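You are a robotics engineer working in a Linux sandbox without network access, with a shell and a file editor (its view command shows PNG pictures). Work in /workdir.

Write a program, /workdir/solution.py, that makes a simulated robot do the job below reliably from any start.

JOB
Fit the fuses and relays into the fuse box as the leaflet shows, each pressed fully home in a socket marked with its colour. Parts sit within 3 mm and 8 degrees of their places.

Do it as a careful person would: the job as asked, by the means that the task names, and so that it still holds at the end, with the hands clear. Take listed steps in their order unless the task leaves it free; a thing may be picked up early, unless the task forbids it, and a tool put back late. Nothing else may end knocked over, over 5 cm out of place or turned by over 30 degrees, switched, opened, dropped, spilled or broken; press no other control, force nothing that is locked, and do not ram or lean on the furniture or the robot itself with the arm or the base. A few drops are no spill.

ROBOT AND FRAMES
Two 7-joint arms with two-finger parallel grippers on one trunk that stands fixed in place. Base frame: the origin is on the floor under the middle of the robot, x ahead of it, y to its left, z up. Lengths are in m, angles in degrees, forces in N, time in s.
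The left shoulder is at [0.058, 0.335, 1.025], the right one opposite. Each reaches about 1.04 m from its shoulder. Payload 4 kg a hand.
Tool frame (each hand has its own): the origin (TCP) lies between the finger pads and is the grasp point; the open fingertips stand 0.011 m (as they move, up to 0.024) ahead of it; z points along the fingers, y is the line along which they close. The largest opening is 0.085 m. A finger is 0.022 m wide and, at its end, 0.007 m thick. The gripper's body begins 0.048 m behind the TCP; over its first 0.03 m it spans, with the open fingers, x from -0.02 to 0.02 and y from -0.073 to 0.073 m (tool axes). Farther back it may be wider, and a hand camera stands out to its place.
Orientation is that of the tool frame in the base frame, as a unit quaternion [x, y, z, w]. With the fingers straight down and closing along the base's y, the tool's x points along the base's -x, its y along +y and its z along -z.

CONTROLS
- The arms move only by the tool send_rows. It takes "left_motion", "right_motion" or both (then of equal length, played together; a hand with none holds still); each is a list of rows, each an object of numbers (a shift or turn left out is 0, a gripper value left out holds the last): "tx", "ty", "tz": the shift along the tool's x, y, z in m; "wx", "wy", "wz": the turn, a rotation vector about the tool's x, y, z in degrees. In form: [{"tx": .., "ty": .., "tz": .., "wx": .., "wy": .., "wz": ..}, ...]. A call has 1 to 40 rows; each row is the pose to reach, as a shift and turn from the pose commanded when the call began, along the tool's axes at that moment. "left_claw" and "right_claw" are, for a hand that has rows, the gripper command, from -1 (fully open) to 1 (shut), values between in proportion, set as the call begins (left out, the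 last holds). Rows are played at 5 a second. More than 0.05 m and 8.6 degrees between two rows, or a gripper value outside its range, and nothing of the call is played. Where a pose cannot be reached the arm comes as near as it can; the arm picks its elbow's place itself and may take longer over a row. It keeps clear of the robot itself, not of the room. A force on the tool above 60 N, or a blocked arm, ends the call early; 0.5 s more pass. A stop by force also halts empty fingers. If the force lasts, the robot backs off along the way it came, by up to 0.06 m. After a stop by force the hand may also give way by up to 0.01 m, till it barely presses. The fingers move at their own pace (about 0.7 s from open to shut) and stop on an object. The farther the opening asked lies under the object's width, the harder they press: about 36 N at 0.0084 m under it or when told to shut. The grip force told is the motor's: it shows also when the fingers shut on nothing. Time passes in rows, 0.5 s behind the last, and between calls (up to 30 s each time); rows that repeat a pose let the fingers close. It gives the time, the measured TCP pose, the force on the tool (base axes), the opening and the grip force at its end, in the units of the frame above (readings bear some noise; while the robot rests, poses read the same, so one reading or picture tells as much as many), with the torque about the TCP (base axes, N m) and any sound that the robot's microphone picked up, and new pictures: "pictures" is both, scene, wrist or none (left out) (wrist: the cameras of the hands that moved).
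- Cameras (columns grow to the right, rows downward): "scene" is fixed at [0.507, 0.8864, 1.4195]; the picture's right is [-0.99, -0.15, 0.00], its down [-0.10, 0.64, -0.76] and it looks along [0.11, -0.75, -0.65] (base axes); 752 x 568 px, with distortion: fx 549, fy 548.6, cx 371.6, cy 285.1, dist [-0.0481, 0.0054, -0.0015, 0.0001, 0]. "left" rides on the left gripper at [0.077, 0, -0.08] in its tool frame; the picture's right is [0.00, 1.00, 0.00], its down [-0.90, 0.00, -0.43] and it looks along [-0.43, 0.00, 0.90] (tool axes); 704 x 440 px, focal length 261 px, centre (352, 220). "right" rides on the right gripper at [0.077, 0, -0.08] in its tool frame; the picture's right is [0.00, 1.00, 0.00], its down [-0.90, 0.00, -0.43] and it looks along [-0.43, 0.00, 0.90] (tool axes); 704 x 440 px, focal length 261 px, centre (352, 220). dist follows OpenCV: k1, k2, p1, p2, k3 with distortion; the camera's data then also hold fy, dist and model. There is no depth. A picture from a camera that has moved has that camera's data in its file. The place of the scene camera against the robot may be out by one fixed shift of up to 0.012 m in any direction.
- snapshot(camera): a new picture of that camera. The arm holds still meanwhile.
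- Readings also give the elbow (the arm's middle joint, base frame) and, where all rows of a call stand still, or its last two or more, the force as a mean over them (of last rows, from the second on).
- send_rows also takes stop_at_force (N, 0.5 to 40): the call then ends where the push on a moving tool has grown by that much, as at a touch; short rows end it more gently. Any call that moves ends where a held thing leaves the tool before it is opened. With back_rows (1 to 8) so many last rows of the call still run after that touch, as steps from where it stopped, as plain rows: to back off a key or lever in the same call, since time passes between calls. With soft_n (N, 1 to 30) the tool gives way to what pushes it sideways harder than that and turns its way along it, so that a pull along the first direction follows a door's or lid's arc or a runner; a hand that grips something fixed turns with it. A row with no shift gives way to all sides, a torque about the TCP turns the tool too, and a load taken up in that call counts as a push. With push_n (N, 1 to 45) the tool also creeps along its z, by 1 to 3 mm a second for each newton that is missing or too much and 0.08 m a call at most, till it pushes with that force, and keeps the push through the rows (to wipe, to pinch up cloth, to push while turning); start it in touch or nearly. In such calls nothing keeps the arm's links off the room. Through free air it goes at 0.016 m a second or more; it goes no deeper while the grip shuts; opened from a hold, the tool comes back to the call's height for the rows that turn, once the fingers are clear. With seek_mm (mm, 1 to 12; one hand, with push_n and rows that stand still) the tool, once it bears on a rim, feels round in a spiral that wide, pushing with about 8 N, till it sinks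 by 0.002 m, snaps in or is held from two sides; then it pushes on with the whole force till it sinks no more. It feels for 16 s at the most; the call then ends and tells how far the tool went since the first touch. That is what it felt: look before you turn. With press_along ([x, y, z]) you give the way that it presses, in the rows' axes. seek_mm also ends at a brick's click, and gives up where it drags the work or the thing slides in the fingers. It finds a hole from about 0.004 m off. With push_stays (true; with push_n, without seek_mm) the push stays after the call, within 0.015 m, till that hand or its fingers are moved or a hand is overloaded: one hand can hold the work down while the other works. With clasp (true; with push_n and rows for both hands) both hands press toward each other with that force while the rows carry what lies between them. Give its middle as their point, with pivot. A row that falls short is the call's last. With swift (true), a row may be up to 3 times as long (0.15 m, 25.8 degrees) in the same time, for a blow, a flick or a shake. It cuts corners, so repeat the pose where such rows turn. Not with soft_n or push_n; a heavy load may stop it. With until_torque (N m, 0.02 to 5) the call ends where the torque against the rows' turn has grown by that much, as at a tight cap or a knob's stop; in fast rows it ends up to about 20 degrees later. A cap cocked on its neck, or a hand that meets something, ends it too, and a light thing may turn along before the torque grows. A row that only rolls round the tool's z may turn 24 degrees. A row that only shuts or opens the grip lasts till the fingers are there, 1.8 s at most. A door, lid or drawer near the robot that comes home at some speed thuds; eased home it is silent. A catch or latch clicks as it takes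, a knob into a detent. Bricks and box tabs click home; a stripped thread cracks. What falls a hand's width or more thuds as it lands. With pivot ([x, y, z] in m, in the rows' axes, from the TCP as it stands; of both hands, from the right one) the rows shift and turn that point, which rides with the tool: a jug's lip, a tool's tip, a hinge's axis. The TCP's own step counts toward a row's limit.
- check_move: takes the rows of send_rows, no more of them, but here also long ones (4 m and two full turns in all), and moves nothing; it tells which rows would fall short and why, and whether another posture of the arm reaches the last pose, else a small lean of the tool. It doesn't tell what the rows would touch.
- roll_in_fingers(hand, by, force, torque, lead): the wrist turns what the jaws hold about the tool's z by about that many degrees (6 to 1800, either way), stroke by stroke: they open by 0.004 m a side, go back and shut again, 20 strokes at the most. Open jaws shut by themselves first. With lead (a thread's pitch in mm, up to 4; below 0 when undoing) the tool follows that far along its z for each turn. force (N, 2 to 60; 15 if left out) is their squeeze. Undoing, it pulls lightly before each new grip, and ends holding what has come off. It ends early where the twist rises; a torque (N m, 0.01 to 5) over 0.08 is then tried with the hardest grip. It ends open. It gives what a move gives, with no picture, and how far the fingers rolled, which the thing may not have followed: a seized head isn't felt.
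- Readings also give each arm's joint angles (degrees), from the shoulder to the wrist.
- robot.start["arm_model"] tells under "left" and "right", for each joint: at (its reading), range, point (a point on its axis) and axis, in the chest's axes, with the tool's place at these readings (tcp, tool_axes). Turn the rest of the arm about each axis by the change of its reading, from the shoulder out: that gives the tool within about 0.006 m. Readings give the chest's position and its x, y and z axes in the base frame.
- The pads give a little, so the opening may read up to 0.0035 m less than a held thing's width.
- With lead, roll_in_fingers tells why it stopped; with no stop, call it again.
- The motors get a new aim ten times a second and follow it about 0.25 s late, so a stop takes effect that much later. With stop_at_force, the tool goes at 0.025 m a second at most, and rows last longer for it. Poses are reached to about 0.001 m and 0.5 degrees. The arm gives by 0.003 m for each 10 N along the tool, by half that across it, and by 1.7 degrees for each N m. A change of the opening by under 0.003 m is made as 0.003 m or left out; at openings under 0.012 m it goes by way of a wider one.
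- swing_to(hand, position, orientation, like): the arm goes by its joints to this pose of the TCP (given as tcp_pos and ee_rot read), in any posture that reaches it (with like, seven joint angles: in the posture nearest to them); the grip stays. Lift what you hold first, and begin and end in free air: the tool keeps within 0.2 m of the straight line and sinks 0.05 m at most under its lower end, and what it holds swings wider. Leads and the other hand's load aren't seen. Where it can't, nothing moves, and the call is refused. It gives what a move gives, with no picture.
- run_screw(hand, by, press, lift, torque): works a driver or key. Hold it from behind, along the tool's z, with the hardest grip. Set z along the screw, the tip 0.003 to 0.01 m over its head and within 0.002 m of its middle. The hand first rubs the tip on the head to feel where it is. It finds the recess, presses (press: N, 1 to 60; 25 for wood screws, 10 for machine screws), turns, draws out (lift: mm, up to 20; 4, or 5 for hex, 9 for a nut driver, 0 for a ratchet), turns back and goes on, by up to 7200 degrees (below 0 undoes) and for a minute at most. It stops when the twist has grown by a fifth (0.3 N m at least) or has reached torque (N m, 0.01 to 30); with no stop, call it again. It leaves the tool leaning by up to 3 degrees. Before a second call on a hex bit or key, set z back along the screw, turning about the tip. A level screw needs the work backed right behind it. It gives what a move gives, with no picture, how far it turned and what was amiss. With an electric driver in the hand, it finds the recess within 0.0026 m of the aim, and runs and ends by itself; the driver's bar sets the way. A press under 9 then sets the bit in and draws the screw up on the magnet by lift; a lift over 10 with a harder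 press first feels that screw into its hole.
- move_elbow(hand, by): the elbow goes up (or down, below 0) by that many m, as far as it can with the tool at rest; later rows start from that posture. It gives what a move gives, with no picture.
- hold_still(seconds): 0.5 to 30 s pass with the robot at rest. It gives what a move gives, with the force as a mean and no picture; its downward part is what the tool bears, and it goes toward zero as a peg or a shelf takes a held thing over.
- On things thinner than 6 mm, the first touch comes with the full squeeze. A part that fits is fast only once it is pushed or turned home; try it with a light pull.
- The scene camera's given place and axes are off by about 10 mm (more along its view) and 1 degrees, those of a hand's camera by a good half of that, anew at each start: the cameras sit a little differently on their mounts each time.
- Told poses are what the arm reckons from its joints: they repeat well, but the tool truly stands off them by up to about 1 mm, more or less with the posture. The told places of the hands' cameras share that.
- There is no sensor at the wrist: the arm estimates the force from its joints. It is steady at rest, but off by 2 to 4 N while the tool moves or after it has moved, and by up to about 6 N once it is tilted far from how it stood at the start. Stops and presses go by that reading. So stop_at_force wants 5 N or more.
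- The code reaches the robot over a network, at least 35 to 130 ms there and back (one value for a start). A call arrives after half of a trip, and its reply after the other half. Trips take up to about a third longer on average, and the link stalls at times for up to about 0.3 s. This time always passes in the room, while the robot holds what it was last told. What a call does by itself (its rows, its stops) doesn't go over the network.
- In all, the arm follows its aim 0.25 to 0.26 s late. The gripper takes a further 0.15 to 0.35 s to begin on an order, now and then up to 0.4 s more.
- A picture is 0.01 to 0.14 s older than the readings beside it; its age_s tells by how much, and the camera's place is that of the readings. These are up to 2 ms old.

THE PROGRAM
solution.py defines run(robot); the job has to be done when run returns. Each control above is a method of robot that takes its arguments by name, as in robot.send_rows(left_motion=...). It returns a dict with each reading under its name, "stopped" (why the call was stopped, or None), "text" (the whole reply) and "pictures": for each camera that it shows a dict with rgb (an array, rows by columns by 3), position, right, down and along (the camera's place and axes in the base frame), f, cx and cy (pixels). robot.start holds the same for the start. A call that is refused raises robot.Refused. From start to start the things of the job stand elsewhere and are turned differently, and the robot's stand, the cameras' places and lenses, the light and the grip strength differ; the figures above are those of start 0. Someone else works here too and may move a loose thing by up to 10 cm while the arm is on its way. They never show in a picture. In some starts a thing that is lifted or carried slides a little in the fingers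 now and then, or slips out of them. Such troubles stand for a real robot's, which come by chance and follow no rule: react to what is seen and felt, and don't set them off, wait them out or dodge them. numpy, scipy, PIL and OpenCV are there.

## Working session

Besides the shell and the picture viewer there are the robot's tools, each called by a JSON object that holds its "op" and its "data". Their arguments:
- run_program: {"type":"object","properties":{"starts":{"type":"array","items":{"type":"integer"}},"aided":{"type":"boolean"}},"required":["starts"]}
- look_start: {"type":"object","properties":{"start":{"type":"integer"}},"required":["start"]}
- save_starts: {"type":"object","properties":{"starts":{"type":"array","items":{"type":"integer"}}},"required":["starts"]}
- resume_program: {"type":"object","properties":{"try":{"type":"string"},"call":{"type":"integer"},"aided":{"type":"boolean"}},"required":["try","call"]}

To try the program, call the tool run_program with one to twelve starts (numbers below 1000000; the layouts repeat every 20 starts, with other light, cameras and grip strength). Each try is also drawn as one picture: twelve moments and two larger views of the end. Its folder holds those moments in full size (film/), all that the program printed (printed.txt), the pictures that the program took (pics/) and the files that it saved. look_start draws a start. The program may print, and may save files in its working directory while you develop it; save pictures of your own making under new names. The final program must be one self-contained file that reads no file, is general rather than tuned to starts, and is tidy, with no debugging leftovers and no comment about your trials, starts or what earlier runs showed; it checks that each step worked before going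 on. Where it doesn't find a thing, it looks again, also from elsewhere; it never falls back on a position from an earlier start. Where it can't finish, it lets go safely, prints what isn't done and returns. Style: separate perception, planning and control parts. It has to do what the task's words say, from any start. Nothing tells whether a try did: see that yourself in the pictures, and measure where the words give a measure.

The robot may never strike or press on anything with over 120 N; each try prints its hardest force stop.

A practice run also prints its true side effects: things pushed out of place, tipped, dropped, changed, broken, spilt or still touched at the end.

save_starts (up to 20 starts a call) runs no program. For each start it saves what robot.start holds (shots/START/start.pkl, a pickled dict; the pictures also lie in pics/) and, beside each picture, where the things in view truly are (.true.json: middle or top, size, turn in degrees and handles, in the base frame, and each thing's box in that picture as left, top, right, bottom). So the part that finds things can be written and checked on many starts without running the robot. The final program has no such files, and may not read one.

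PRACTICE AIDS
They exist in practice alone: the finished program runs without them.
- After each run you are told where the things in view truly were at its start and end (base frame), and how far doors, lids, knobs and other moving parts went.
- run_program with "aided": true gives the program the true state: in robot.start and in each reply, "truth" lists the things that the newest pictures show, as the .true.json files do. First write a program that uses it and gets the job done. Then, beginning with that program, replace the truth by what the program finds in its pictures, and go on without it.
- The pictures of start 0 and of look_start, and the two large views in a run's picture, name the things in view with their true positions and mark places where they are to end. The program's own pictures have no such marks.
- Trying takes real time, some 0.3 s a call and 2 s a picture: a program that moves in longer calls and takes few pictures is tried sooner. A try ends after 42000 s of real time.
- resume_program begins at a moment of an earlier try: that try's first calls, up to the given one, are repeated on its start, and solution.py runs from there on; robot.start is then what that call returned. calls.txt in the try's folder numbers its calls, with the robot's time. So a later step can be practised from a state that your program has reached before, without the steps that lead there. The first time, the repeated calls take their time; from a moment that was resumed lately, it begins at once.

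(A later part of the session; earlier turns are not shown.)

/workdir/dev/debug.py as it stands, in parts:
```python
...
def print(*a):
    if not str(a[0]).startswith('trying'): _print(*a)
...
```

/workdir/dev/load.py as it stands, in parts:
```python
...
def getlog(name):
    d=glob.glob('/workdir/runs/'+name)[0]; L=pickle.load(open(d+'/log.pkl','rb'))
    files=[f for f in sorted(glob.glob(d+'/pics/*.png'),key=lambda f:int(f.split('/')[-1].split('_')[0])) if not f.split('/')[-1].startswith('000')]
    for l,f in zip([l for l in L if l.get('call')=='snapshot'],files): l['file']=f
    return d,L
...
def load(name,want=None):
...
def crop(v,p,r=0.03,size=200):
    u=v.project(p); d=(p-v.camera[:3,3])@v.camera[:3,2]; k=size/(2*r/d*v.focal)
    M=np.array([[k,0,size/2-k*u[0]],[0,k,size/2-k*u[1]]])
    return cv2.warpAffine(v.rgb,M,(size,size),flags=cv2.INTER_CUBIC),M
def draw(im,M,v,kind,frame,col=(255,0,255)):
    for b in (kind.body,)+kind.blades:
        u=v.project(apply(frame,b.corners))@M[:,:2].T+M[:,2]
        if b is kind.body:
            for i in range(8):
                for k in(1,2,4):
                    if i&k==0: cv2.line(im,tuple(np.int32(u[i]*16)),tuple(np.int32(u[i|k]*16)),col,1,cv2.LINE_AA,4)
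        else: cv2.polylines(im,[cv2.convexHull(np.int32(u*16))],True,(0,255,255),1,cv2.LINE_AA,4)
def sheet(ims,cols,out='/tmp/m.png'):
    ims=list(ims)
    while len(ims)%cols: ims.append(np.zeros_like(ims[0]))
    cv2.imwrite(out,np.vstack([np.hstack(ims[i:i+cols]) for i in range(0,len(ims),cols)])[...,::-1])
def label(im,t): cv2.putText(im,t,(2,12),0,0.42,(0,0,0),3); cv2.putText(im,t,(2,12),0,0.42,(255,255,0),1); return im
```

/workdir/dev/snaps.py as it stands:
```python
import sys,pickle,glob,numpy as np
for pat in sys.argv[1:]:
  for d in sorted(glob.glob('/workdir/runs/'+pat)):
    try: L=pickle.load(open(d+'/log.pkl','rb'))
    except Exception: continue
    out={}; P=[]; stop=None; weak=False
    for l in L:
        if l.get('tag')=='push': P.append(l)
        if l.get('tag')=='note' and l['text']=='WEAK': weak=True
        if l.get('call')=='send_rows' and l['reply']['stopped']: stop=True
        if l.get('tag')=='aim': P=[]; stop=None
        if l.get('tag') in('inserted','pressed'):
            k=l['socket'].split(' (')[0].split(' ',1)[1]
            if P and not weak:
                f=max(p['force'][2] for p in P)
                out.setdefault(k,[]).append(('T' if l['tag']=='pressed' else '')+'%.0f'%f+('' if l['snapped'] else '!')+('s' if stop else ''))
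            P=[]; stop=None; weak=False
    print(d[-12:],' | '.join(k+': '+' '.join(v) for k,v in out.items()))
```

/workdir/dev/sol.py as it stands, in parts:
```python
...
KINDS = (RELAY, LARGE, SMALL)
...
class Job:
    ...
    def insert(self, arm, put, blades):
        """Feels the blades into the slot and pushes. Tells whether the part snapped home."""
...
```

```bash
cd /workdir && export OMP_NUM_THREADS=1; cat > dev/bad.sh <<'E'
for r in "$@"; do echo "== $r"; python3 /workdir/dev/evs.py $r | grep -e HITCH -e BLOCKED -e STOP -e PRESS -e DRAG -e WEAK -e DROPPED -e SURVEY | sed -E 's/ ELBOW[lr][0-9]+//g; s/ ~?-?[0-9]+\.[0-9]:-?[0-9]+//g' | cut -c1-${W:-480}; done
E
chmod +x dev/bad.sh; dev/bad.sh 018_start101 018_start119 018_start107 018_start108
```

```text
== 018_start101
 SURVEY@92:18 
92 FIT purple relay r (74 -376 -18)[h59 t60 up>h0 t30 dn] hov0.01 9.8mm 105d HITCH@98 the purple relay is not where it was seen SURVEY@114:18 
292 FIT grey relay l (-152 -215 -16)[h0 t54 up>h0 t36 dn] hov0.81 0.3mm 0d low z0.6 w27.9/27.8 tug3.8 l57 r131 aim@315 0.60 (-0.0 0.0 0.2)(0.0 -0.0 0.0) BLOCKED miss(0.6 -0.4 11.1) tug0.1 l106 r131 seat 8.3 0.60 STOP@341* PRESS*(-0.1 -0.1 1.9) 
854 FIT blue fuse l (-133 266 -18)[h60 t60 up>h-90 t30 dn] hov0.81 0.8mm 0d low z0.8 STOP@865 w0.0/19.0 HITCH@867 the blue fuse could not be taken as planned SURVEY@883:2 
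== 018_start119
 SURVEY@93:18 
261 FIT grey relay r (14 -426 -3)[h-87 t24 dn>h0 t36 dn] hov0.65 1.8mm 2d low z0.5 w28.4/27.8 tug3.7 r94 l93 aim@282 0.75 (-1.2 0.3 -1.2)(0.0 -0.5 0.0) STOP@295 BLOCKED miss(0.4 0.6 5.1) tug0.0 r60 lNone seat 4.4 0.69 STOP@319* PRESS*(1.9 -1.3 1.8) 
824 FIT tan fuse l (-133 207 -18)[h60 t60 up>h-90 t30 dn] hov0.79 0.0mm 0d low z1.3 w19.1/19.0 tug2.9 l149 r158 aim@844 0.61 (0.0 0.1 -0.7)(-0.0 -0.1 0.0) BLOCKED miss(1.0 0.1 5.2) tug5.6 l147 r159 aim@856 0.65 (-0.1 0.1 -0.2)(-0.0 -0.1 0.0)* IN miss(0.8 0.1 0.3) l205 r186 seat 2.1 0.60 
== 018_start107
 SURVEY@93:18 
110 FIT purple relay r (-168 -290 -3)[h-84 t20 dn>h0 t30 dn] hov0.76 1.5mm 2d low z27.0 HITCH@118 the fingers met something beside the purple relay SURVEY@129:18 
129 FIT purple relay r (-167 -295 -3)[h90 t21 dn>h0 t30 dn] hov0.78 1.1mm 3d low z26.2 HITCH@137 the fingers met something beside the purple relay SURVEY@148:18 
148 FIT purple relay r (-165 -289 -3)[h-108 t29 dn>h90 t42 dn] hov0.69 1.4mm 2d low z26.7 HITCH@156 the fingers met something beside the purple relay SURVEY@169:18 
169 FIT purple relay r (-165 -298 -3)[h109 t31 dn>h90 t42 dn] hov0.71 0.7mm 2d low z26.1 HITCH@177 the fingers met something beside the purple relay SURVEY@190:18 
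190 FIT purple relay r (-168 -291 -4)[h-53 t15 dn>h90 t18 dn] hov0.76 0.3mm 2d low z26.3 HITCH@198 the fingers met something beside the purple relay SURVEY@211:18 
217 FIT purple relay r (-168 -295 -4)[h43 t12 up>h90 t18 dn] hov0.80 2.8mm 3d low z25.0 HITCH@225 the fingers met something beside the purple relay SURVEY@238:18 
238 FIT purple relay r (-173 -298 -5)[h34 t54 dn>h0 t36 dn] hov0.62 1.9mm 2d low z25.7 HITCH@247 the fingers met something beside the purple relay SURVEY@260:18 
260 FIT purple relay r (-173 -289 -6)[h-31 t54 dn>h0 t36 dn] hov0.68 1.8mm 1d low z25.7 HITCH@268 the fingers met something beside the purple relay SURVEY@279:18 
279 FIT purple relay r (-172 -296 -6)[h27 t43 dn>h0 t24 dn] hov0.73 1.7mm 1d low z27.8 HITCH@287 the fingers met something beside the purple relay SURVEY@297:18 
297 FIT purple relay r (-172 -289 -6)[h-25 t43 dn>h0 t24 dn] hov0.67 1.7mm 2d low z26.6 HITCH@305 the fingers met something beside the purple relay SURVEY@315:18 
315 FIT purple relay r (-170 -293 -4)[h-10 t18 up>h0 t6 dn] hov0.75 1.4mm 1d low z24.6 HITCH@323 the fingers met something beside the purple relay SURVEY@333:18 
333 FIT purple relay r (-169 -292 -3)[h10 t18 up>h0 t6 dn] hov0.78 1.2mm 1d low z23.5 HITCH@341 the fingers met something beside the purple relay SURVEY@351:18 
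351 FIT purple relay r (-170 -294 -3)[h19 t33 dn>h90 t12 dn] hov0.77 1.4mm 1d low z24.7 HITCH@359 the fingers met something beside the purple relay SURVEY@369:18 
369 FIT purple relay r (-170 -292 -4)[h-15 t32 dn>h90 t12 dn] hov0.74 1.8mm 1d low z26.4 HITCH@377 the fingers met something beside the purple relay SURVEY@390:18 
390 MOVE purple relay r (-164 -290 -12)[h-74 t16 dn>h-0 t54 up] hov0.74 1.2mm 3d low z36.2 HITCH@398 the fingers met something beside the purple relay
== 018_start108
 SURVEY@86:18 
103 DRAG yellow fuse l (83 159 -8)[h15 t25 up>h15 t25 up] hov0.84 0.1mm 1d low z0.7 drag(23.1 5.9 1.1) SURVEY@128:18 
192 FIT yellow relay r (48 -368 -15)[h-60 t48 up>h0 t42 dn] hov0.77 1.3mm 0d low z0.1 w28.1/27.8 tug3.7 SWING HITCH@217 the right arm refused: it found no way there; nothing moved lai z-0.3 SURVEY@238:17 
446 FIT orange large fuse r (87 -233 -17)[h-30 t54 up>h90 t36 dn] hov0.05 16.7mm 93d HITCH@455 the orange large fuse is not where it was seen SURVEY@471:13 
```

```bash
cd /workdir && export OMP_NUM_THREADS=1; dev/bad.sh 018_start105 018_start110 018_start111 018_start112 018_start115 018_start118; python3 dev/snaps.py '018*'
```

```text
== 018_start105
 SWING SURVEY@105:18 
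316 MOVE red large fuse r (-108 -258 -15)[h0 t10 up>h75 t10 up] hov0.64 1.2mm 1d low z-0.2 w23.5/39.6 tug-0.0 HITCH@328 the red large fuse could not be taken as planned SURVEY@344:14 
367 FIT red large fuse r (55 -318 -18)[h-0 t61 up>h90 t30 dn] hov0.75 2.6mm 1d low z3.6 HITCH@375 the fingers met something beside the red large fuse SURVEY@391:14 
782 FIT green fuse l (-133 253 -18)[h-60 t60 up>h-90 t30 dn] hov0.77 0.1mm 0d low z1.0 w19.1/19.0 tug4.3 l197 r115 aim@804 0.71 (-11.3 0.1 1.1)(-0.0 15.3 0.0) HITCH@804 the green fuse has moved too far in the fingers lai z-0.2 SURVEY@827:5 
1020 FIT red fuse l (-125 136 -18)[h-90 t60 up>h-90 t30 dn] hov0.80 0.9mm 0d low z0.7 w19.1/19.0 tug4.0 SWING l68 r168 aim@1055 0.60 (-0.3 -0.1 -0.1)(0.0 -0.1 0.0) BLOCKED miss(1.1 -0.3 5.2) tug4.9 l68 r168 aim@1066 0.61 (-0.2 -0.1 -0.2)(0.0 -0.3 -0.0)* IN miss(0.3 -0.5 0.4) l149 r168 seat 0.4 0.62
== 018_start110
 SURVEY@91:18 
108 FIT purple relay r (-136 -334 -9)[h94 t60 up>h0 t30 dn] hov0.74 0.4mm 1d low z0.2 w29.7/27.8 tug0.2 HITCH@121 the purple relay could not be taken as planned SURVEY@138:18 
262 FIT grey relay r (1 -372 2)[h69 t42 dn>h0 t42 dn] SWING hov0.70 1.4mm 1d low z-0.5 w28.1/27.8 tug3.9 r73 l119 aim@297 0.82 (1.4 -0.1 3.5)(-0.0 -0.1 0.0) STOP@310 BLOCKED miss(-1.5 -0.0 1.6) tug0.1 r76 l168 seat 1.2 0.66* PRESS*(1.6 -0.9 2.2) 
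825 MOVE yellow fuse l (82 394 -14)[h79 t40 dn>h-75 t40 dn] SWING hov0.69 2.1mm 1d low z0.9 w0.0/25.4 HITCH@851 the yellow fuse could not be taken as planned SURVEY@867:4 
== 018_start111
 SURVEY@86:18 
140 FIT yellow relay r (-45 -286 -1)[h107 t48 up>h0 t42 dn] hov0.77 0.6mm 0d low z0.5 w27.9/27.8 tug4.6 r119 l116 aim@161 0.74 (-0.2 0.1 -0.8)(0.0 -0.6 -0.0) STOP@174 BLOCKED miss(0.1 0.4 4.2) tug0.2 r135 l55 seat 4.7 0.77 STOP@196 PRESS(2.7 -2.3 4.3) STOP@197 PRESS*(-1.3 0.1 1.3) 
198 FIT green relay r (-137 -309 -7)[h92 t48 up>h0 t42 dn] hov0.76 0.6mm 1d low z0.1 w27.9/27.8 tug5.0 r121 l118 aim@218 0.69 (-0.4 0.1 -0.9)(0.0 -0.4 -0.0) STOP@230 BLOCKED miss(0.2 -0.2 5.3) tug0.1 r115 lNone seat 5.2 0.72 STOP@253* PRESS*(1.0 0.0 1.3) 
== 018_start112
 SURVEY@92:18 
246 FIT green relay r (-38 -393 -7)[h-16 t48 up>h0 t42 dn] hov0.74 0.8mm 0d low z0.5 w28.0/27.8 tug4.1 SWING HITCH@268 the right arm refused: it found no way there; nothing moved lai z12.0 SURVEY@289:16 
314 FIT green relay r (-80 -452 -20)[h-90 t48 up>h0 t42 dn] hov0.69 0.2mm 0d low z0.3 w28.0/27.8 tug4.0 SWING HITCH@333 the right arm refused: it found no way there; nothing moved lai z0.9 SURVEY@354:16 
== 018_start115
 SURVEY@92:18 
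313 FIT orange large fuse r (-43 -409 -14)[h106 t48 up>h90 t42 dn] SWING hov0.85 0.6mm 0d low z0.0 w28.1/28.2 tug5.1 SWING HITCH@354 the right arm refused: it found no way there; nothing moved lai z0.5 SURVEY@375:13 
== 018_start118
 SURVEY@92:18 
018_start101 relay: 30 25 23 9! T37s | large fuse: 14 13 15 19 | fuse: 8 20 17 18 10 11 11 18 19 10
018_start105 relay: 21 22 27 29 | large fuse: 16 12 17 13 | fuse: 17 16 16 12 13 17 13 19 13 22! 17
018_start107 
018_start108 relay: 31 25 28 18 | large fuse: 16 13 18 | fuse: 17 21 18 13 17 12 20 19 19 14
018_start110 relay: 33 30 22 26!s T13 | large fuse: 13 15 19 12 | fuse: 11 13 17 13 11 17 10 13 17 13
018_start111 relay: 24 30!s T30!s 23!s T38s 23 | large fuse: 14 15 14 19 | fuse: 9 14 17 20 12 14 12 16 12 16
018_start112 relay: 18 27 29 33 | large fuse: 20 12 19 13 | fuse: 17 17 14 12 17 13 20 19 14 15
018_start115 relay: 31 18 31 29 | large fuse: 18 13 12 15 | fuse: 16 16 16 16 12 17 12 20 19 18
018_start118 relay: 21 28 25 23 | large fuse: 23 13 14 14 | fuse: 16 13 13 11 20 12 17 11 16 13
018_start119 relay: 25 23 32 29!s T39s | large fuse: 16 15 13 10 | fuse: 15 18 18 15 15 10 15 24! 19 20 14
```

```bash
cd /workdir && export OMP_NUM_THREADS=1; python3 dev/show.py 018_start101 854 869 | cut -c1-400; python3 dev/show.py 018_start101 315 342 | grep -v '#' | cut -c1-220;  python3 dev/show.py 018_start119 312 320 | grep -v '#'| cut -c1-300; python3 - <<'E'
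import pickle
for s in (101,119):
  for l in pickle.load(open(f'/workdir/runs/018_start{s}/log.pkl','rb')):
    if 'call' in l and l['reply'].get('stopped'): print(s,l['n'],l['reply']['stopped'])
E
```

```text
854 send_ l 4 t 1149.8 [564.1 249.5 809.1] F [ 0.4 -0.6 -0.9] w 26.8 q [  6  42  -5  92   5  46 107] {}  
   # plan {'what': 'fit', 'part': 'blue fuse', 'hand': 'left', 'pick': 'T[-132.8  266.5  -17.6]', 'put': 'T[-50.4  92.9  29.7]', 'merit': np.float64(0.5776)}
855 check left 32 every row is in reach
856 send_ l 25 t 1155.5 [592.3 229.9 814.3] F [-0.5  1.7  1.5] w 26.8 q [ 71  77  69  89 -18  49 -61] {'left_claw': 0.37}  
857 send_ l 5 t 1157.1 [604.1 208.  805.6] F [0.  1.9 0. ] w 26.8 q [ 76  87  76  87 -24  49 -82] {'left_claw': 0.37}  
858 snap left
   # note {'text': 'ELBOWl76'}
859 move_ l 0 t 1160.9 [604.3 208.5 805.7] F [-1.1  0.  -1.7] w 26.8 q [  50   62   16   86   53   61 -139] {'hand': 'left', 'by': 0.3}  
860 check left 5 every row is in reach
861 send_ l 4 t 1162.4 [555.8 236.6 805.7] F [-1.3  1.6 -0.2] w 26.8 q [  53   59   17   98   56   56 -148] {'left_claw': 0.37}  
862 snap left
   # hover {'kind': 'fuse', 'colour': 'blue', 'old': 'T[-124.8  280.2  -36.5]', 'frame': 'T[-125.3  279.6  -36.5]', 'share': np.float64(0.8102), 'moved': '[0.8 0.3]', 'paint': '(-0.36595735-0.29757783j)'}
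863 send_ l 3 t 1163.7 [556.6 235.9 788.1] F [-0.6  0.2  0.3] w 26.8 q [  53   61   17   98   56   56 -149] {'left_claw': 0.37}  
864 send_ l 6 t 1165.5 [556.3 235.9 766.5] F [-1.  -0.3  3.5] w 26.8 q [  53   64   17   97   57   54 -151] {'stop_at_force': 10}  
   # lowered {'off': '[ 0.2 -0.1  0.8]', 'force': '[-1.  -0.3  3.5]'}
865 send_ l 3 t 1166.6 [521.7 264.9 921.2] F [ 2.4  5.6 -0.1] w 24.0 q [  55   58   16   97   58   82 -149] {'left_claw': 1.0} stopped in row 1 (left hand): the force on the tool passed its limit at 527 N (the readings are from after the stop); the commanded pose is now the measured one 
866 send_ l 3 t 1168.2 [522.3 256.8 914.4] F [-1.2  1.3  1.7] w 0.0 q [  56   59   16   96   57   82 -149] {'left_claw': 1.0}  
   # shut {'opening': 0.0, 'width': np.float64(0.019)}
867 send_ l 3 t 1170.1 [522.3 256.8 914.4] F [-1.2  1.2  1.6] w 26.8 q [  56   59   16   96   57   82 -149] {'left_claw': 0.37}  
   # hitch {'why': 'the blue fuse could not be taken as planned'}
868 send_ r 4 t 1171.5 [638.4 -51.4 886.7] F [-0.1 -1.2 -1.9] w 85.1 q [ -1  56  -3  77 -66  67 128] {}  
869 check left 13 every row is in reach
315 snap right
316 send_ l 2 t 418.5 [734.3  59.7 834.9] F [ 3.   2.9 -0.4] w 27.9 q [ 14  54 -28  78  71  38 101] {}  
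317 send_ l 2 t 419.4 [734.6  59.7 835. ] F [ 3.9  2.3 -0.9] w 27.9 q [ 14  55 -28  78  70  39 102] {}  
318 send_ l 4 t 420.8 [734.3  59.7 833.8] F [2.3 3.6 5.6] w 27.9 q [ 14  55 -27  78  71  38 101] {}  
319 send_ l 11 t 423.6 [734.7  59.7 833.3] F [1.8 2.2 7.7] w 27.9 q [ 14  55 -28  77  70  39 102] {}  
320 send_ l 2 t 424.5 [734.9  59.6 833. ] F [ 4.7  1.4 -0.2] w 27.9 q [ 14  55 -28  77  69  39 103] {}  
321 send_ l 3 t 425.7 [735.   59.6 833.1] F [ 7.1  0.4 -6. ] w 27.9 q [ 14  55 -28  77  69  39 103] {}  
322 send_ l 2 t 426.7 [734.9  59.6 833.1] F [ 4.5  1.6 -0.1] w 27.9 q [ 14  55 -28  77  69  39 103] {}  
323 send_ l 3 t 428.0 [734.   59.4 833.1] F [1.6 1.8 1. ] w 32.8 q [ 14  55 -28  77  69  39 103] {'left_claw': 0.23}  
324 send_ l 4 t 429.4 [734.4  60.1 873.3] F [ 2.2  1.2 -0.7] w 32.8 q [ 12  52 -32  75  67  44 107] {}  
325 snap left
326 snap right
327 check left 24 every row is in reach
328 send_ l 23 t 435.6 [745.8  58.9 879.7] F [1.9 2.3 0.6] w 0.0 q [ 15  56 -18  52  19  56 -11] {'left_claw': 1.0}  
329 send_ l 3 t 436.7 [744.5  58.1 859.9] F [-1.3  0.4  1. ] w 0.0 q [ 15  57 -17  55  19  53 -12] {}  
330 send_ l 3 t 437.9 [745.2  58.3 856.9] F [2.2 0.9 1.2] w 0.0 q [ 15  57 -17  55  19  52 -12] {}  
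331 send_ l 3 t 439.0 [745.4  57.9 856.8] F [1.2 0.6 6. ] w 0.0 q [ 15  57 -17  55  19  52 -12] {}  
332 send_ l 3 t 440.2 [746.7  57.3 856.4] F [2.  1.3 9.7] w 0.0 q [ 15  57 -17  54  19  52 -12] {}  
333 send_ l 3 t 441.4 [747.4  56.9 856.1] F [-0.9  0.4 12.9] w 0.0 q [ 15  57 -17  54  19  52 -11] {}  
334 send_ l 3 t 442.6 [748.   56.4 855.6] F [-3.5 -1.3 18. ] w 0.0 q [ 15  58 -17  53  19  53 -11] {}  
335 send_ l 3 t 443.8 [747.7  55.9 855.4] F [-1.8  1.  21.6] w 0.0 q [ 15  57 -17  54  19  52 -12] {}  
336 send_ l 3 t 444.9 [748.   55.6 855.4] F [-3.   1.7 26. ] w 0.0 q [ 15  58 -17  53  19  53 -11] {}  
337 send_ l 3 t 446.1 [748.   55.6 855.4] F [-3.8  1.3 29.1] w 0.0 q [ 15  58 -17  54  19  53 -11] {}  
338 send_ l 3 t 447.3 [747.3  56.  853.7] F [-3.4  0.5 32.6] w 0.0 q [ 15  58 -17  54  19  53 -11] {}  
339 send_ l 3 t 448.4 [747.1  55.9 853.6] F [-4.4  1.7 36.4] w 0.0 q [ 15  58 -17  54  19  52 -12] {}  
340 send_ l 3 t 449.6 [745.7  56.3 852. ] F [-4.7  1.3 37.8] w 0.0 q [ 15  57 -17  55  19  51 -12] {}  
341 send_ l 3 t 451.3 [745.1  58.6 850. ] F [-2.3  0.3  4. ] w 0.0 q [ 15  58 -17  55  19  52 -12] {} stopped in row 3 (left hand): the arm was blocked; the commanded pose is now the measured one snap
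342 send_ l 7 t 453.2 [745.7  57.6 929.3] F [ 1.2  0.7 -0.3] w 0.0 q [ 16  54 -17  48  17  62 -10] {}  
312 send_ l 3 t 423.1 [746.   57.3 853.4] F [-1.2  0.5 14.9] w 0.0 q [ 39  61  45  56 -46  59  21] {}  
313 send_ l 3 t 424.3 [746.3  57.2 853.3] F [-3.1  1.6 20.4] w 0.0 q [ 38  61  44  56 -46  59  21] {}  
314 send_ l 3 t 425.5 [746.4  57.1 853.2] F [-0.6  0.3 24.4] w 0.0 q [ 38  61  44  56 -46  60  21] {}  
315 send_ l 3 t 426.7 [747.   56.1 852.9] F [-1.6  0.6 27.1] w 0.0 q [ 38  61  44  56 -46  59  21] {}  
316 send_ l 3 t 427.9 [747.6  56.  852.5] F [ 0.   0.2 31.6] w 0.0 q [ 38  61  44  55 -46  59  21] {}  
317 send_ l 3 t 429.0 [748.1  55.9 852.3] F [-3.8  3.  36.8] w 0.0 q [ 38  61  44  54 -46  60  20] {}  
318 send_ l 3 t 430.2 [747.7  55.8 852.3] F [-3.2 -0.3 39.7] w 0.0 q [ 38  61  44  56 -46  59  21] {}  
319 send_ l 3 t 431.2 [747.5  56.4 850. ] F [-3.   0.3  2.6] w 0.0 q [ 38  61  44  55 -45  59  20] {} stopped in row 2 (left hand): the force on the tool passed its limit at 60 N (the readings are from after the stop); the commanded pose is now the measured one snap
320 send_ l 7 t 433.2 [747.6  56.9 929.3] F [-0.5  0.2  0.6] w 0.0 q [ 37  57  45  48 -41  68  16] {}  
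101 341 stopped in row 3 (left hand): the arm was blocked; the commanded pose is now the measured one
101 865 stopped in row 1 (left hand): the force on the tool passed its limit at 527 N (the readings are from after the stop); the commanded pose is now the measured one
119 295 stopped in row 3 (right hand): the arm was blocked; the commanded pose is now the measured one
119 319 stopped in row 2 (left hand): the force on the tool passed its limit at 60 N (the readings are from after the stop); the commanded pose is now the measured one
```

```bash
cd /workdir && export OMP_NUM_THREADS=1; cat > /tmp/a.py <<'E'
import sys; sys.path.insert(0,'/workdir/dev')
from load import *
d,L=getlog('018_start101')
for l in L:
    if l.get('tag')=='parts' and l['n']>850: print(l['n'],[(p[0],(p[1][:3,3]*1e3).round(1),p[1][:3,0].round(2),p[4]) for p in l['parts']])
S=[l for l in L if l.get('call')=='snapshot' and 857<l['n']<884]
print([l['n'] for l in S])
ims=[cv2.imread(l['file'])[...,::-1].copy() for l in S[:4]]
sheet(ims,2)
E
python3 /tmp/a.py
```

```text
883 [('fuse', array([-124.8,  281.7,  -36.5]), array([ 0.4,  0.9, -0. ]), 'blue'), ('fuse', array([-108.1,  366.2,  -36.5]), array([ 1. ,  0.2, -0. ]), 'red')]
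[858, 862, 871, 874, 877, 880, 883]
```

View /tmp/m.png

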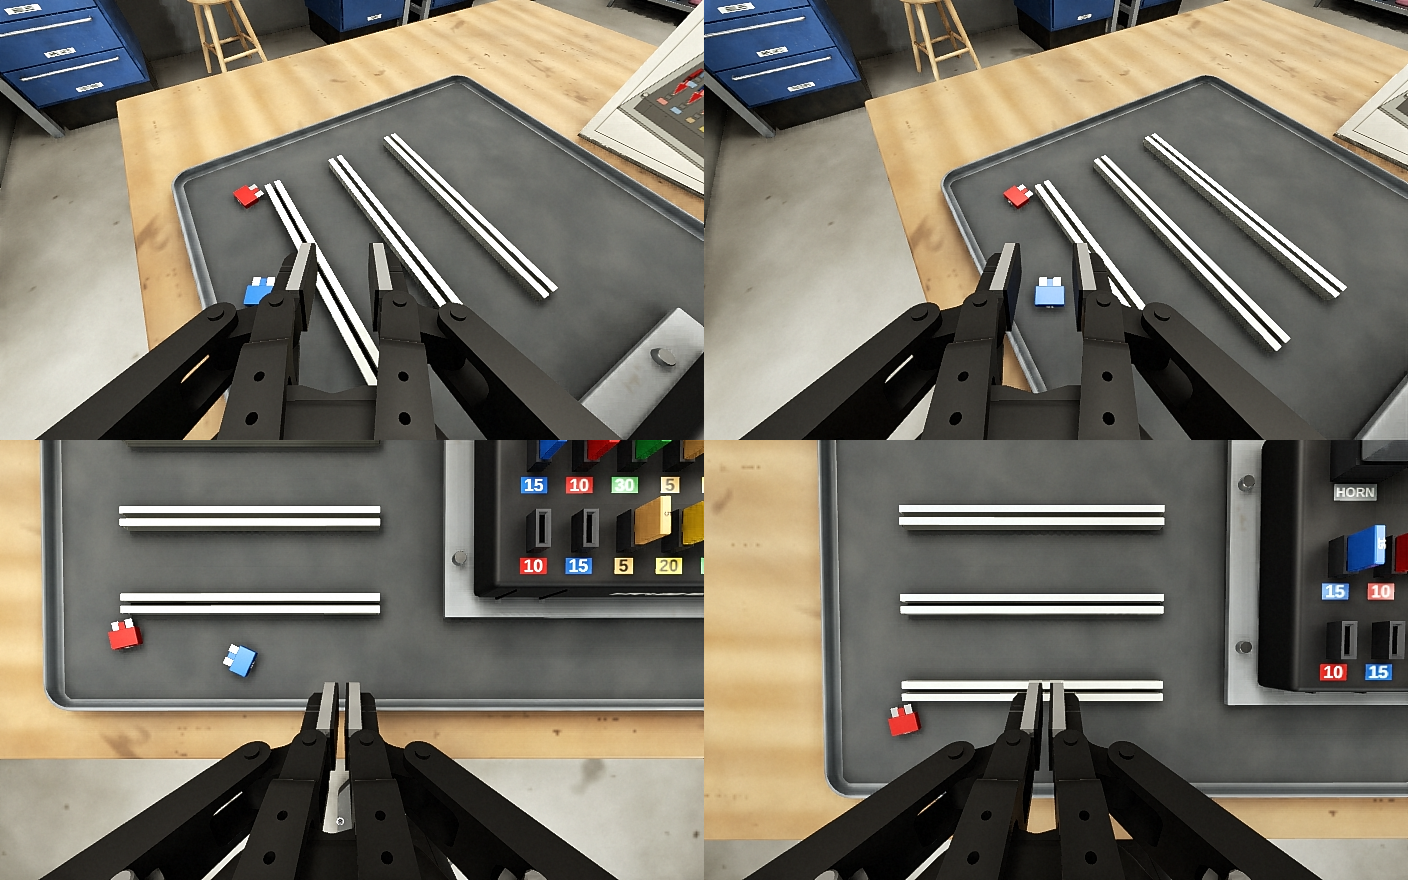

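```bash
cd /workdir && export OMP_NUM_THREADS=1; cat > dev/hov.py <<'E'
"""hover views with the fitted part: hov.py RUN n [n..] (n = call number at/after which the hover event is)"""
import sys; sys.path.insert(0,'/workdir/dev')
from load import *
KN={k.name:k for k in KINDS}
name=sys.argv[1]; d,L=getlog(name); ims=[]
for n in map(int,sys.argv[2:]):
    h=[l for l in L if l.get('tag')=='hover' and l['n']>=n][0]
    ns=[l['n'] for l in L if l.get('call')=='snapshot' and l['n']<=h['n']][-2:]
    job,V=load(name,want=set(ns)); print(n,h['kind'],h['colour'],h['frame'][:3,3]*1e3,h['frame'][:3,:3].T.round(2).tolist(),'%.2f'%h['share'])
    for v in V:
        im,M=crop(v,h['frame'][:3,3],0.05,300); ims.append(im.copy()); draw(im,M,v,KN[h['kind']],h['frame']); ims.append(label(im,str(n)))
sheet(ims,4)
E
python3 dev/hov.py 018_start107 110 217 238; python3 dev/show.py 018_start107 113 119 | cut -c1-300; python3 dev/evs.py 018_start108 | sed -E 's/ ELBOW[lr][0-9]+//g; s/ ~?-?[0-9]+\.[0-9]:-?[0-9]+//g' | cut -c1-150 | grep -e blue -e SURV
```

```text
110 relay purple [-164.6 -293.5  -18. ] [[0.4, -0.02, -0.92], [-0.64, 0.71, -0.29], [0.65, 0.71, 0.27]] 0.76
217 relay purple [-164.9 -294.   -18. ] [[0.37, -0.07, -0.93], [-0.65, 0.69, -0.31], [0.66, 0.72, 0.21]] 0.67
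238 relay purple [-163.  -292.1  -17.2] [[0.38, 0.04, -0.92], [-0.69, 0.68, -0.25], [0.62, 0.73, 0.28]] 0.62
113 snap right
114 check right 7 every row is in reach
115 send_ r 6 t 146.6 [ 519.6 -319.1  821. ] F [-1.1  1.4 -1.5] w 36.3 q [ 44  46  47 103 -17  44  46] {'right_claw': 0.16}  
116 snap right
   # hover {'kind': 'relay', 'colour': 'purple', 'old': 'T[-164.2 -292.1  -17.6]', 'frame': 'T[-164.6 -293.5  -18. ]', 'share': np.float64(0.7621), 'moved': '[1.5 2.1]', 'paint': '(-0.08827667-0.5084169j)'}
117 send_ r 2 t 147.8 [ 520.  -319.8  813.1] F [-1.9  1.2  1.8] w 36.3 q [ 44  48  47 102 -17  44  45] {'right_claw': 0.16}  
118 send_ r 8 t 149.2 [ 520.5 -320.2  806.8] F [-0.7  2.6  5.1] w 36.3 q [ 44  48  46 102 -17  43  45] {'stop_at_force': 10} stopped in row 4 (right hand): the force on the tool changed by as much as was asked; the commanded pose now lies on the row's line, as far along as the tool got 
   # lowered {'off': '[ 1.1  0.3 27. ]', 'force': '[-0.7  2.6  5.1]'}
   # hitch {'why': 'the fingers met something beside the purple relay'}
119 send_ l 4 t 150.6 [774.5 231.5 850.3] F [-0.2 -0.8  0.7] w 33.2 q [-11  70 -46  36  25  75  65] {}  
 SURVEY@86:18 
103 DRAG yellow fuse l (83 159 -8)[h15 t25 up>h15 t25 up] hov0.84 0.1mm 1d low z0.7 drag(23.1 5.9 1.1) SURVEY@128:18 
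446 FIT orange large fuse r (87 -233 -17)[h-30 t54 up>h90 t36 dn] hov0.05 16.7mm 93d HITCH@455 the orange large fuse is not where it was seen SURVEY@4
556 MOVE blue large fuse l (-120 77 -14)[h160 t12 dn>h-0 t12 dn] hov0.66 1.3mm 0d low z0.7 w28.1/28.2 tug3.8 SWING lai z0.5 
590 MOVE blue large fuse l (97 320 -14)[h-0 t12 up>h-0 t12 up] SWING hov0.71 1.1mm 0d low z0.7 w28.1/28.2 tug3.2 lai z0.6 
621 MOVE blue large fuse l (98 320 -14)[h0 t12 up>h-0 t12 up] hov0.68 0.1mm 0d low z1.0 w28.1/28.2 tug3.4 lai z0.6 
638 MOVE blue large fuse l (97 320 -14)[h-0 t12 up>h-0 t12 up] hov0.70 0.1mm 0d low z0.7 w28.1/28.2 tug3.7 lai z0.5 
655 MOVE blue large fuse l (96 320 -14)[h0 t12 up>h-0 t12 up] hov0.72 0.2mm 0d low z0.6 w28.1/28.2 tug4.0 lai z0.5 
672 MOVE blue large fuse l (97 320 -14)[h0 t12 up>h-0 t12 up] hov0.67 0.3mm 0d low z0.6 w28.1/28.2 tug4.0 lai z0.5 
689 MOVE blue large fuse l (96 320 -14)[h-0 t12 up>h-0 t12 up] hov0.70 1.1mm 0d low z0.7 w28.3/28.2 tug2.8 lai z0.6 
707 MOVE blue large fuse l (97 321 -14)[h0 t12 up>h-0 t12 up] hov0.72 0.4mm 0d low z0.4 w28.1/28.2 tug3.1 lai z0.6 
724 MOVE blue large fuse l (96 320 -14)[h-0 t12 up>h-0 t12 up] hov0.69 0.4mm 0d low z0.8 w28.3/28.2 tug2.8 lai z0.8 
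741 MOVE blue large fuse l (97 320 -14)[h0 t12 up>h-0 t12 up] hov0.71 0.3mm 0d low z0.6 w28.1/28.2 tug3.8 lai z0.4 
758 MOVE blue large fuse l (98 320 -14)[h-0 t12 up>h-0 t12 up] hov0.70 0.3mm 0d low z0.7 w28.1/28.2 tug3.6 lai z0.4 
775 MOVE blue large fuse l (97 320 -14)[h0 t12 up>h-0 t12 up] hov0.75 0.7mm 0d low z0.7 w28.1/28.2 tug3.0 lai z0.6 
792 MOVE blue large fuse l (97 320 -14)[h-0 t12 up>h-0 t12 up] hov0.71 1.0mm 0d low z0.8 w28.1/28.2 tug3.2 lai z0.5 
809 MOVE blue large fuse l (96 320 -14)[h0 t12 up>h-0 t12 up] hov0.70 0.1mm 0d low z0.8 w28.1/28.2 tug2.9 lai z0.5 
826 MOVE blue large fuse l (97 320 -14)[h0 t12 up>h-0 t12 up] hov0.71 0.3mm 0d low z0.8 w28.1/28.2 tug3.1 lai z0.4 
843 MOVE blue large fuse l (97 321 -14)[h-0 t12 up>h-0 t12 up] hov0.73 1.2mm 1d low z0.8 w28.1/28.2 tug3.0 lai z0.9 
860 MOVE blue large fuse l (97 320 -14)[h-0 t12 up>h-0 t12 up] hov0.72 0.9mm 0d low z0.9 w28.1/28.2 tug3.0 lai z0.7 
877 MOVE blue large fuse l (96 321 -14)[h-0 t12 up>h-0 t12 up] hov0.72 0.2mm 0d low z0.8 w28.1/28.2 tug2.7 lai z0.7 
894 MOVE blue large fuse l (97 320 -14)[h0 t12 up>h-0 t12 up] hov0.72 0.2mm 0d low z0.7 w28.1/28.2 tug4.2 lai z0.5 
911 MOVE blue large fuse l (96 319 -14)[h0 t12 up>h-0 t12 up] hov0.70 0.2mm 0d low z0.8 w28.1/28.2 tug3.9 lai z0.8 
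1069 MOVE blue fuse l (-120 255 -15)[h-55 t0 up>h-89 t0 dn] hov0.68 1.3mm 0d low z1.1 w19.2/19.0 tug4.0 SWING lai z0.5 
1102 FIT blue fuse l (-133 253 -18)[h-60 t60 up>h-90 t30 dn] hov0.76 0.6mm 0d low z0.6 w19.2/19.0 tug4.3 l79 r164 aim@1122 0.55 (-0.6 -0.2 -0.5)(-0.0 
1294 MOVE blue fuse l (102 221 -13)[h46 t30 up>h-15 t30 up] hov0.76 0.2mm 0d low z0.9 w23.2/25.4 tug3.6 lai z1.2 
1311 FIT blue fuse l (101 233 -18)[h30 t60 up>h-90 t30 dn] hov0.77 1.2mm 6d low z1.4 w19.2/19.0 tug3.0 l112 r163 aim@1329 0.59 (-0.2 0.1 -0.9)(0.0 -0.
1387 MOVE blue large fuse l (98 320 -14)[h0 t12 up>h-0 t12 up] hov0.72 0.7mm 0d low z0.7 w28.1/28.2 tug3.8 lai z0.5 
1404 MOVE blue large fuse l (97 300 -14)[h-0 t12 up>h-0 t12 up] hov0.71 0.8mm 0d low z0.7 w28.1/28.2 tug4.2 lai z0.5 
1421 MOVE blue large fuse l (96 300 -14)[h-0 t12 up>h-0 t12 up] hov0.73 0.3mm 0d low z0.8 w28.1/28.2 tug4.3 lai z0.7 
1438 MOVE blue large fuse l (97 300 -14)[h-0 t12 up>h-0 t12 up] hov0.69 0.4mm 0d low z0.6 w28.1/28.2 tug3.1 lai z0.6 
1455 MOVE blue large fuse l (97 301 -14)[h0 t12 up>h-0 t12 up] hov0.71 0.6mm 0d low z0.7 w28.1/28.2 tug3.9 lai z1.0 
1472 MOVE blue large fuse l (96 300 -14)[h-0 t12 up>h-0 t12 up] hov0.71 0.1mm 0d low z0.8 w28.1/28.2 tug4.2 lai z0.6 
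1489 MOVE blue large fuse l (97 300 -14)[h-0 t12 up>h-0 t12 up] hov0.70 0.7mm 0d low z0.6 w28.1/28.2 tug4.6 lai z0.6 
1506 MOVE blue large fuse l (97 299 -14)[h-0 t12 up>h-0 t12 up] hov0.73 1.2mm 0d low z0.7 w28.1/28.2 tug4.1 lai z0.5 
1523 MOVE blue large fuse l (97 300 -14)[h-0 t12 up>h-0 t12 up] hov0.71 0.5mm 0d low z0.5 w28.1/28.2 tug3.7 lai z0.7 
1540 MOVE blue large fuse l (97 300 -14)[h-0 t12 up>h-0 t12 up] hov0.71 0.4mm 0d low z0.5 w28.1/28.2 tug3.9 lai z0.8 
1557 MOVE blue large fuse l (97 300 -14)[h0 t12 up>h-0 t12 up] hov0.70 0.3mm 0d low z0.7 w28.3/28.2 tug3.7 lai z0.5 
1574 MOVE blue large fuse l (97 299 -14)[h-0 t12 up>h-0 t12 up] hov0.68 0.1mm 0d low z0.5 w28.1/28.2 tug3.4 lai z0.7 
1591 MOVE blue large fuse l (96 300 -14)[h0 t12 up>h-0 t12 up] hov0.71 0.1mm 0d low z0.7 w28.1/28.2 tug3.7 lai z0.7 
1608 MOVE blue large fuse l (97 300 -14)[h0 t12 up>h-0 t12 up] hov0.71 0.4mm 0d low z0.7 w28.1/28.2 tug4.4 lai z0.7 
1625 MOVE blue large fuse l (97 300 -14)[h0 t12 up>h-0 t12 up] hov0.71 0.3mm 0d low z0.8 w28.1/28.2 tug3.9 lai z0.5 
1642 MOVE blue large fuse l (97 300 -14)[h0 t12 up>h-0 t12 up] hov0.68 0.1mm 0d low z0.6 w28.1/28.2 tug4.4 lai z0.5 
1659 MOVE blue large fuse l (97 300 -14)[h-0 t12 up>h-0 t12 up] hov0.72 0.1mm 0d low z0.8 w28.1/28.2 tug3.8 lai z0.7 
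1676 MOVE blue large fuse l (96 301 -14)[h-0 t12 up>h-0 t12 up] hov0.71 0.7mm 0d low z0.7 w28.1/28.2 tug2.9 lai z0.7 
1693 MOVE blue large fuse l (98 300 -14)[h-0 t12 up>h-0 t12 up] hov0.72 0.2mm 0d low z0.6 w28.1/28.2 tug4.4 lai z0.3 
1710 MOVE blue large fuse l (97 301 -14)[h0 t12 up>h-0 t12 up] hov0.71 0.2mm 0d low z0.5 w28.1/28.2 tug4.0 lai z0.6
```

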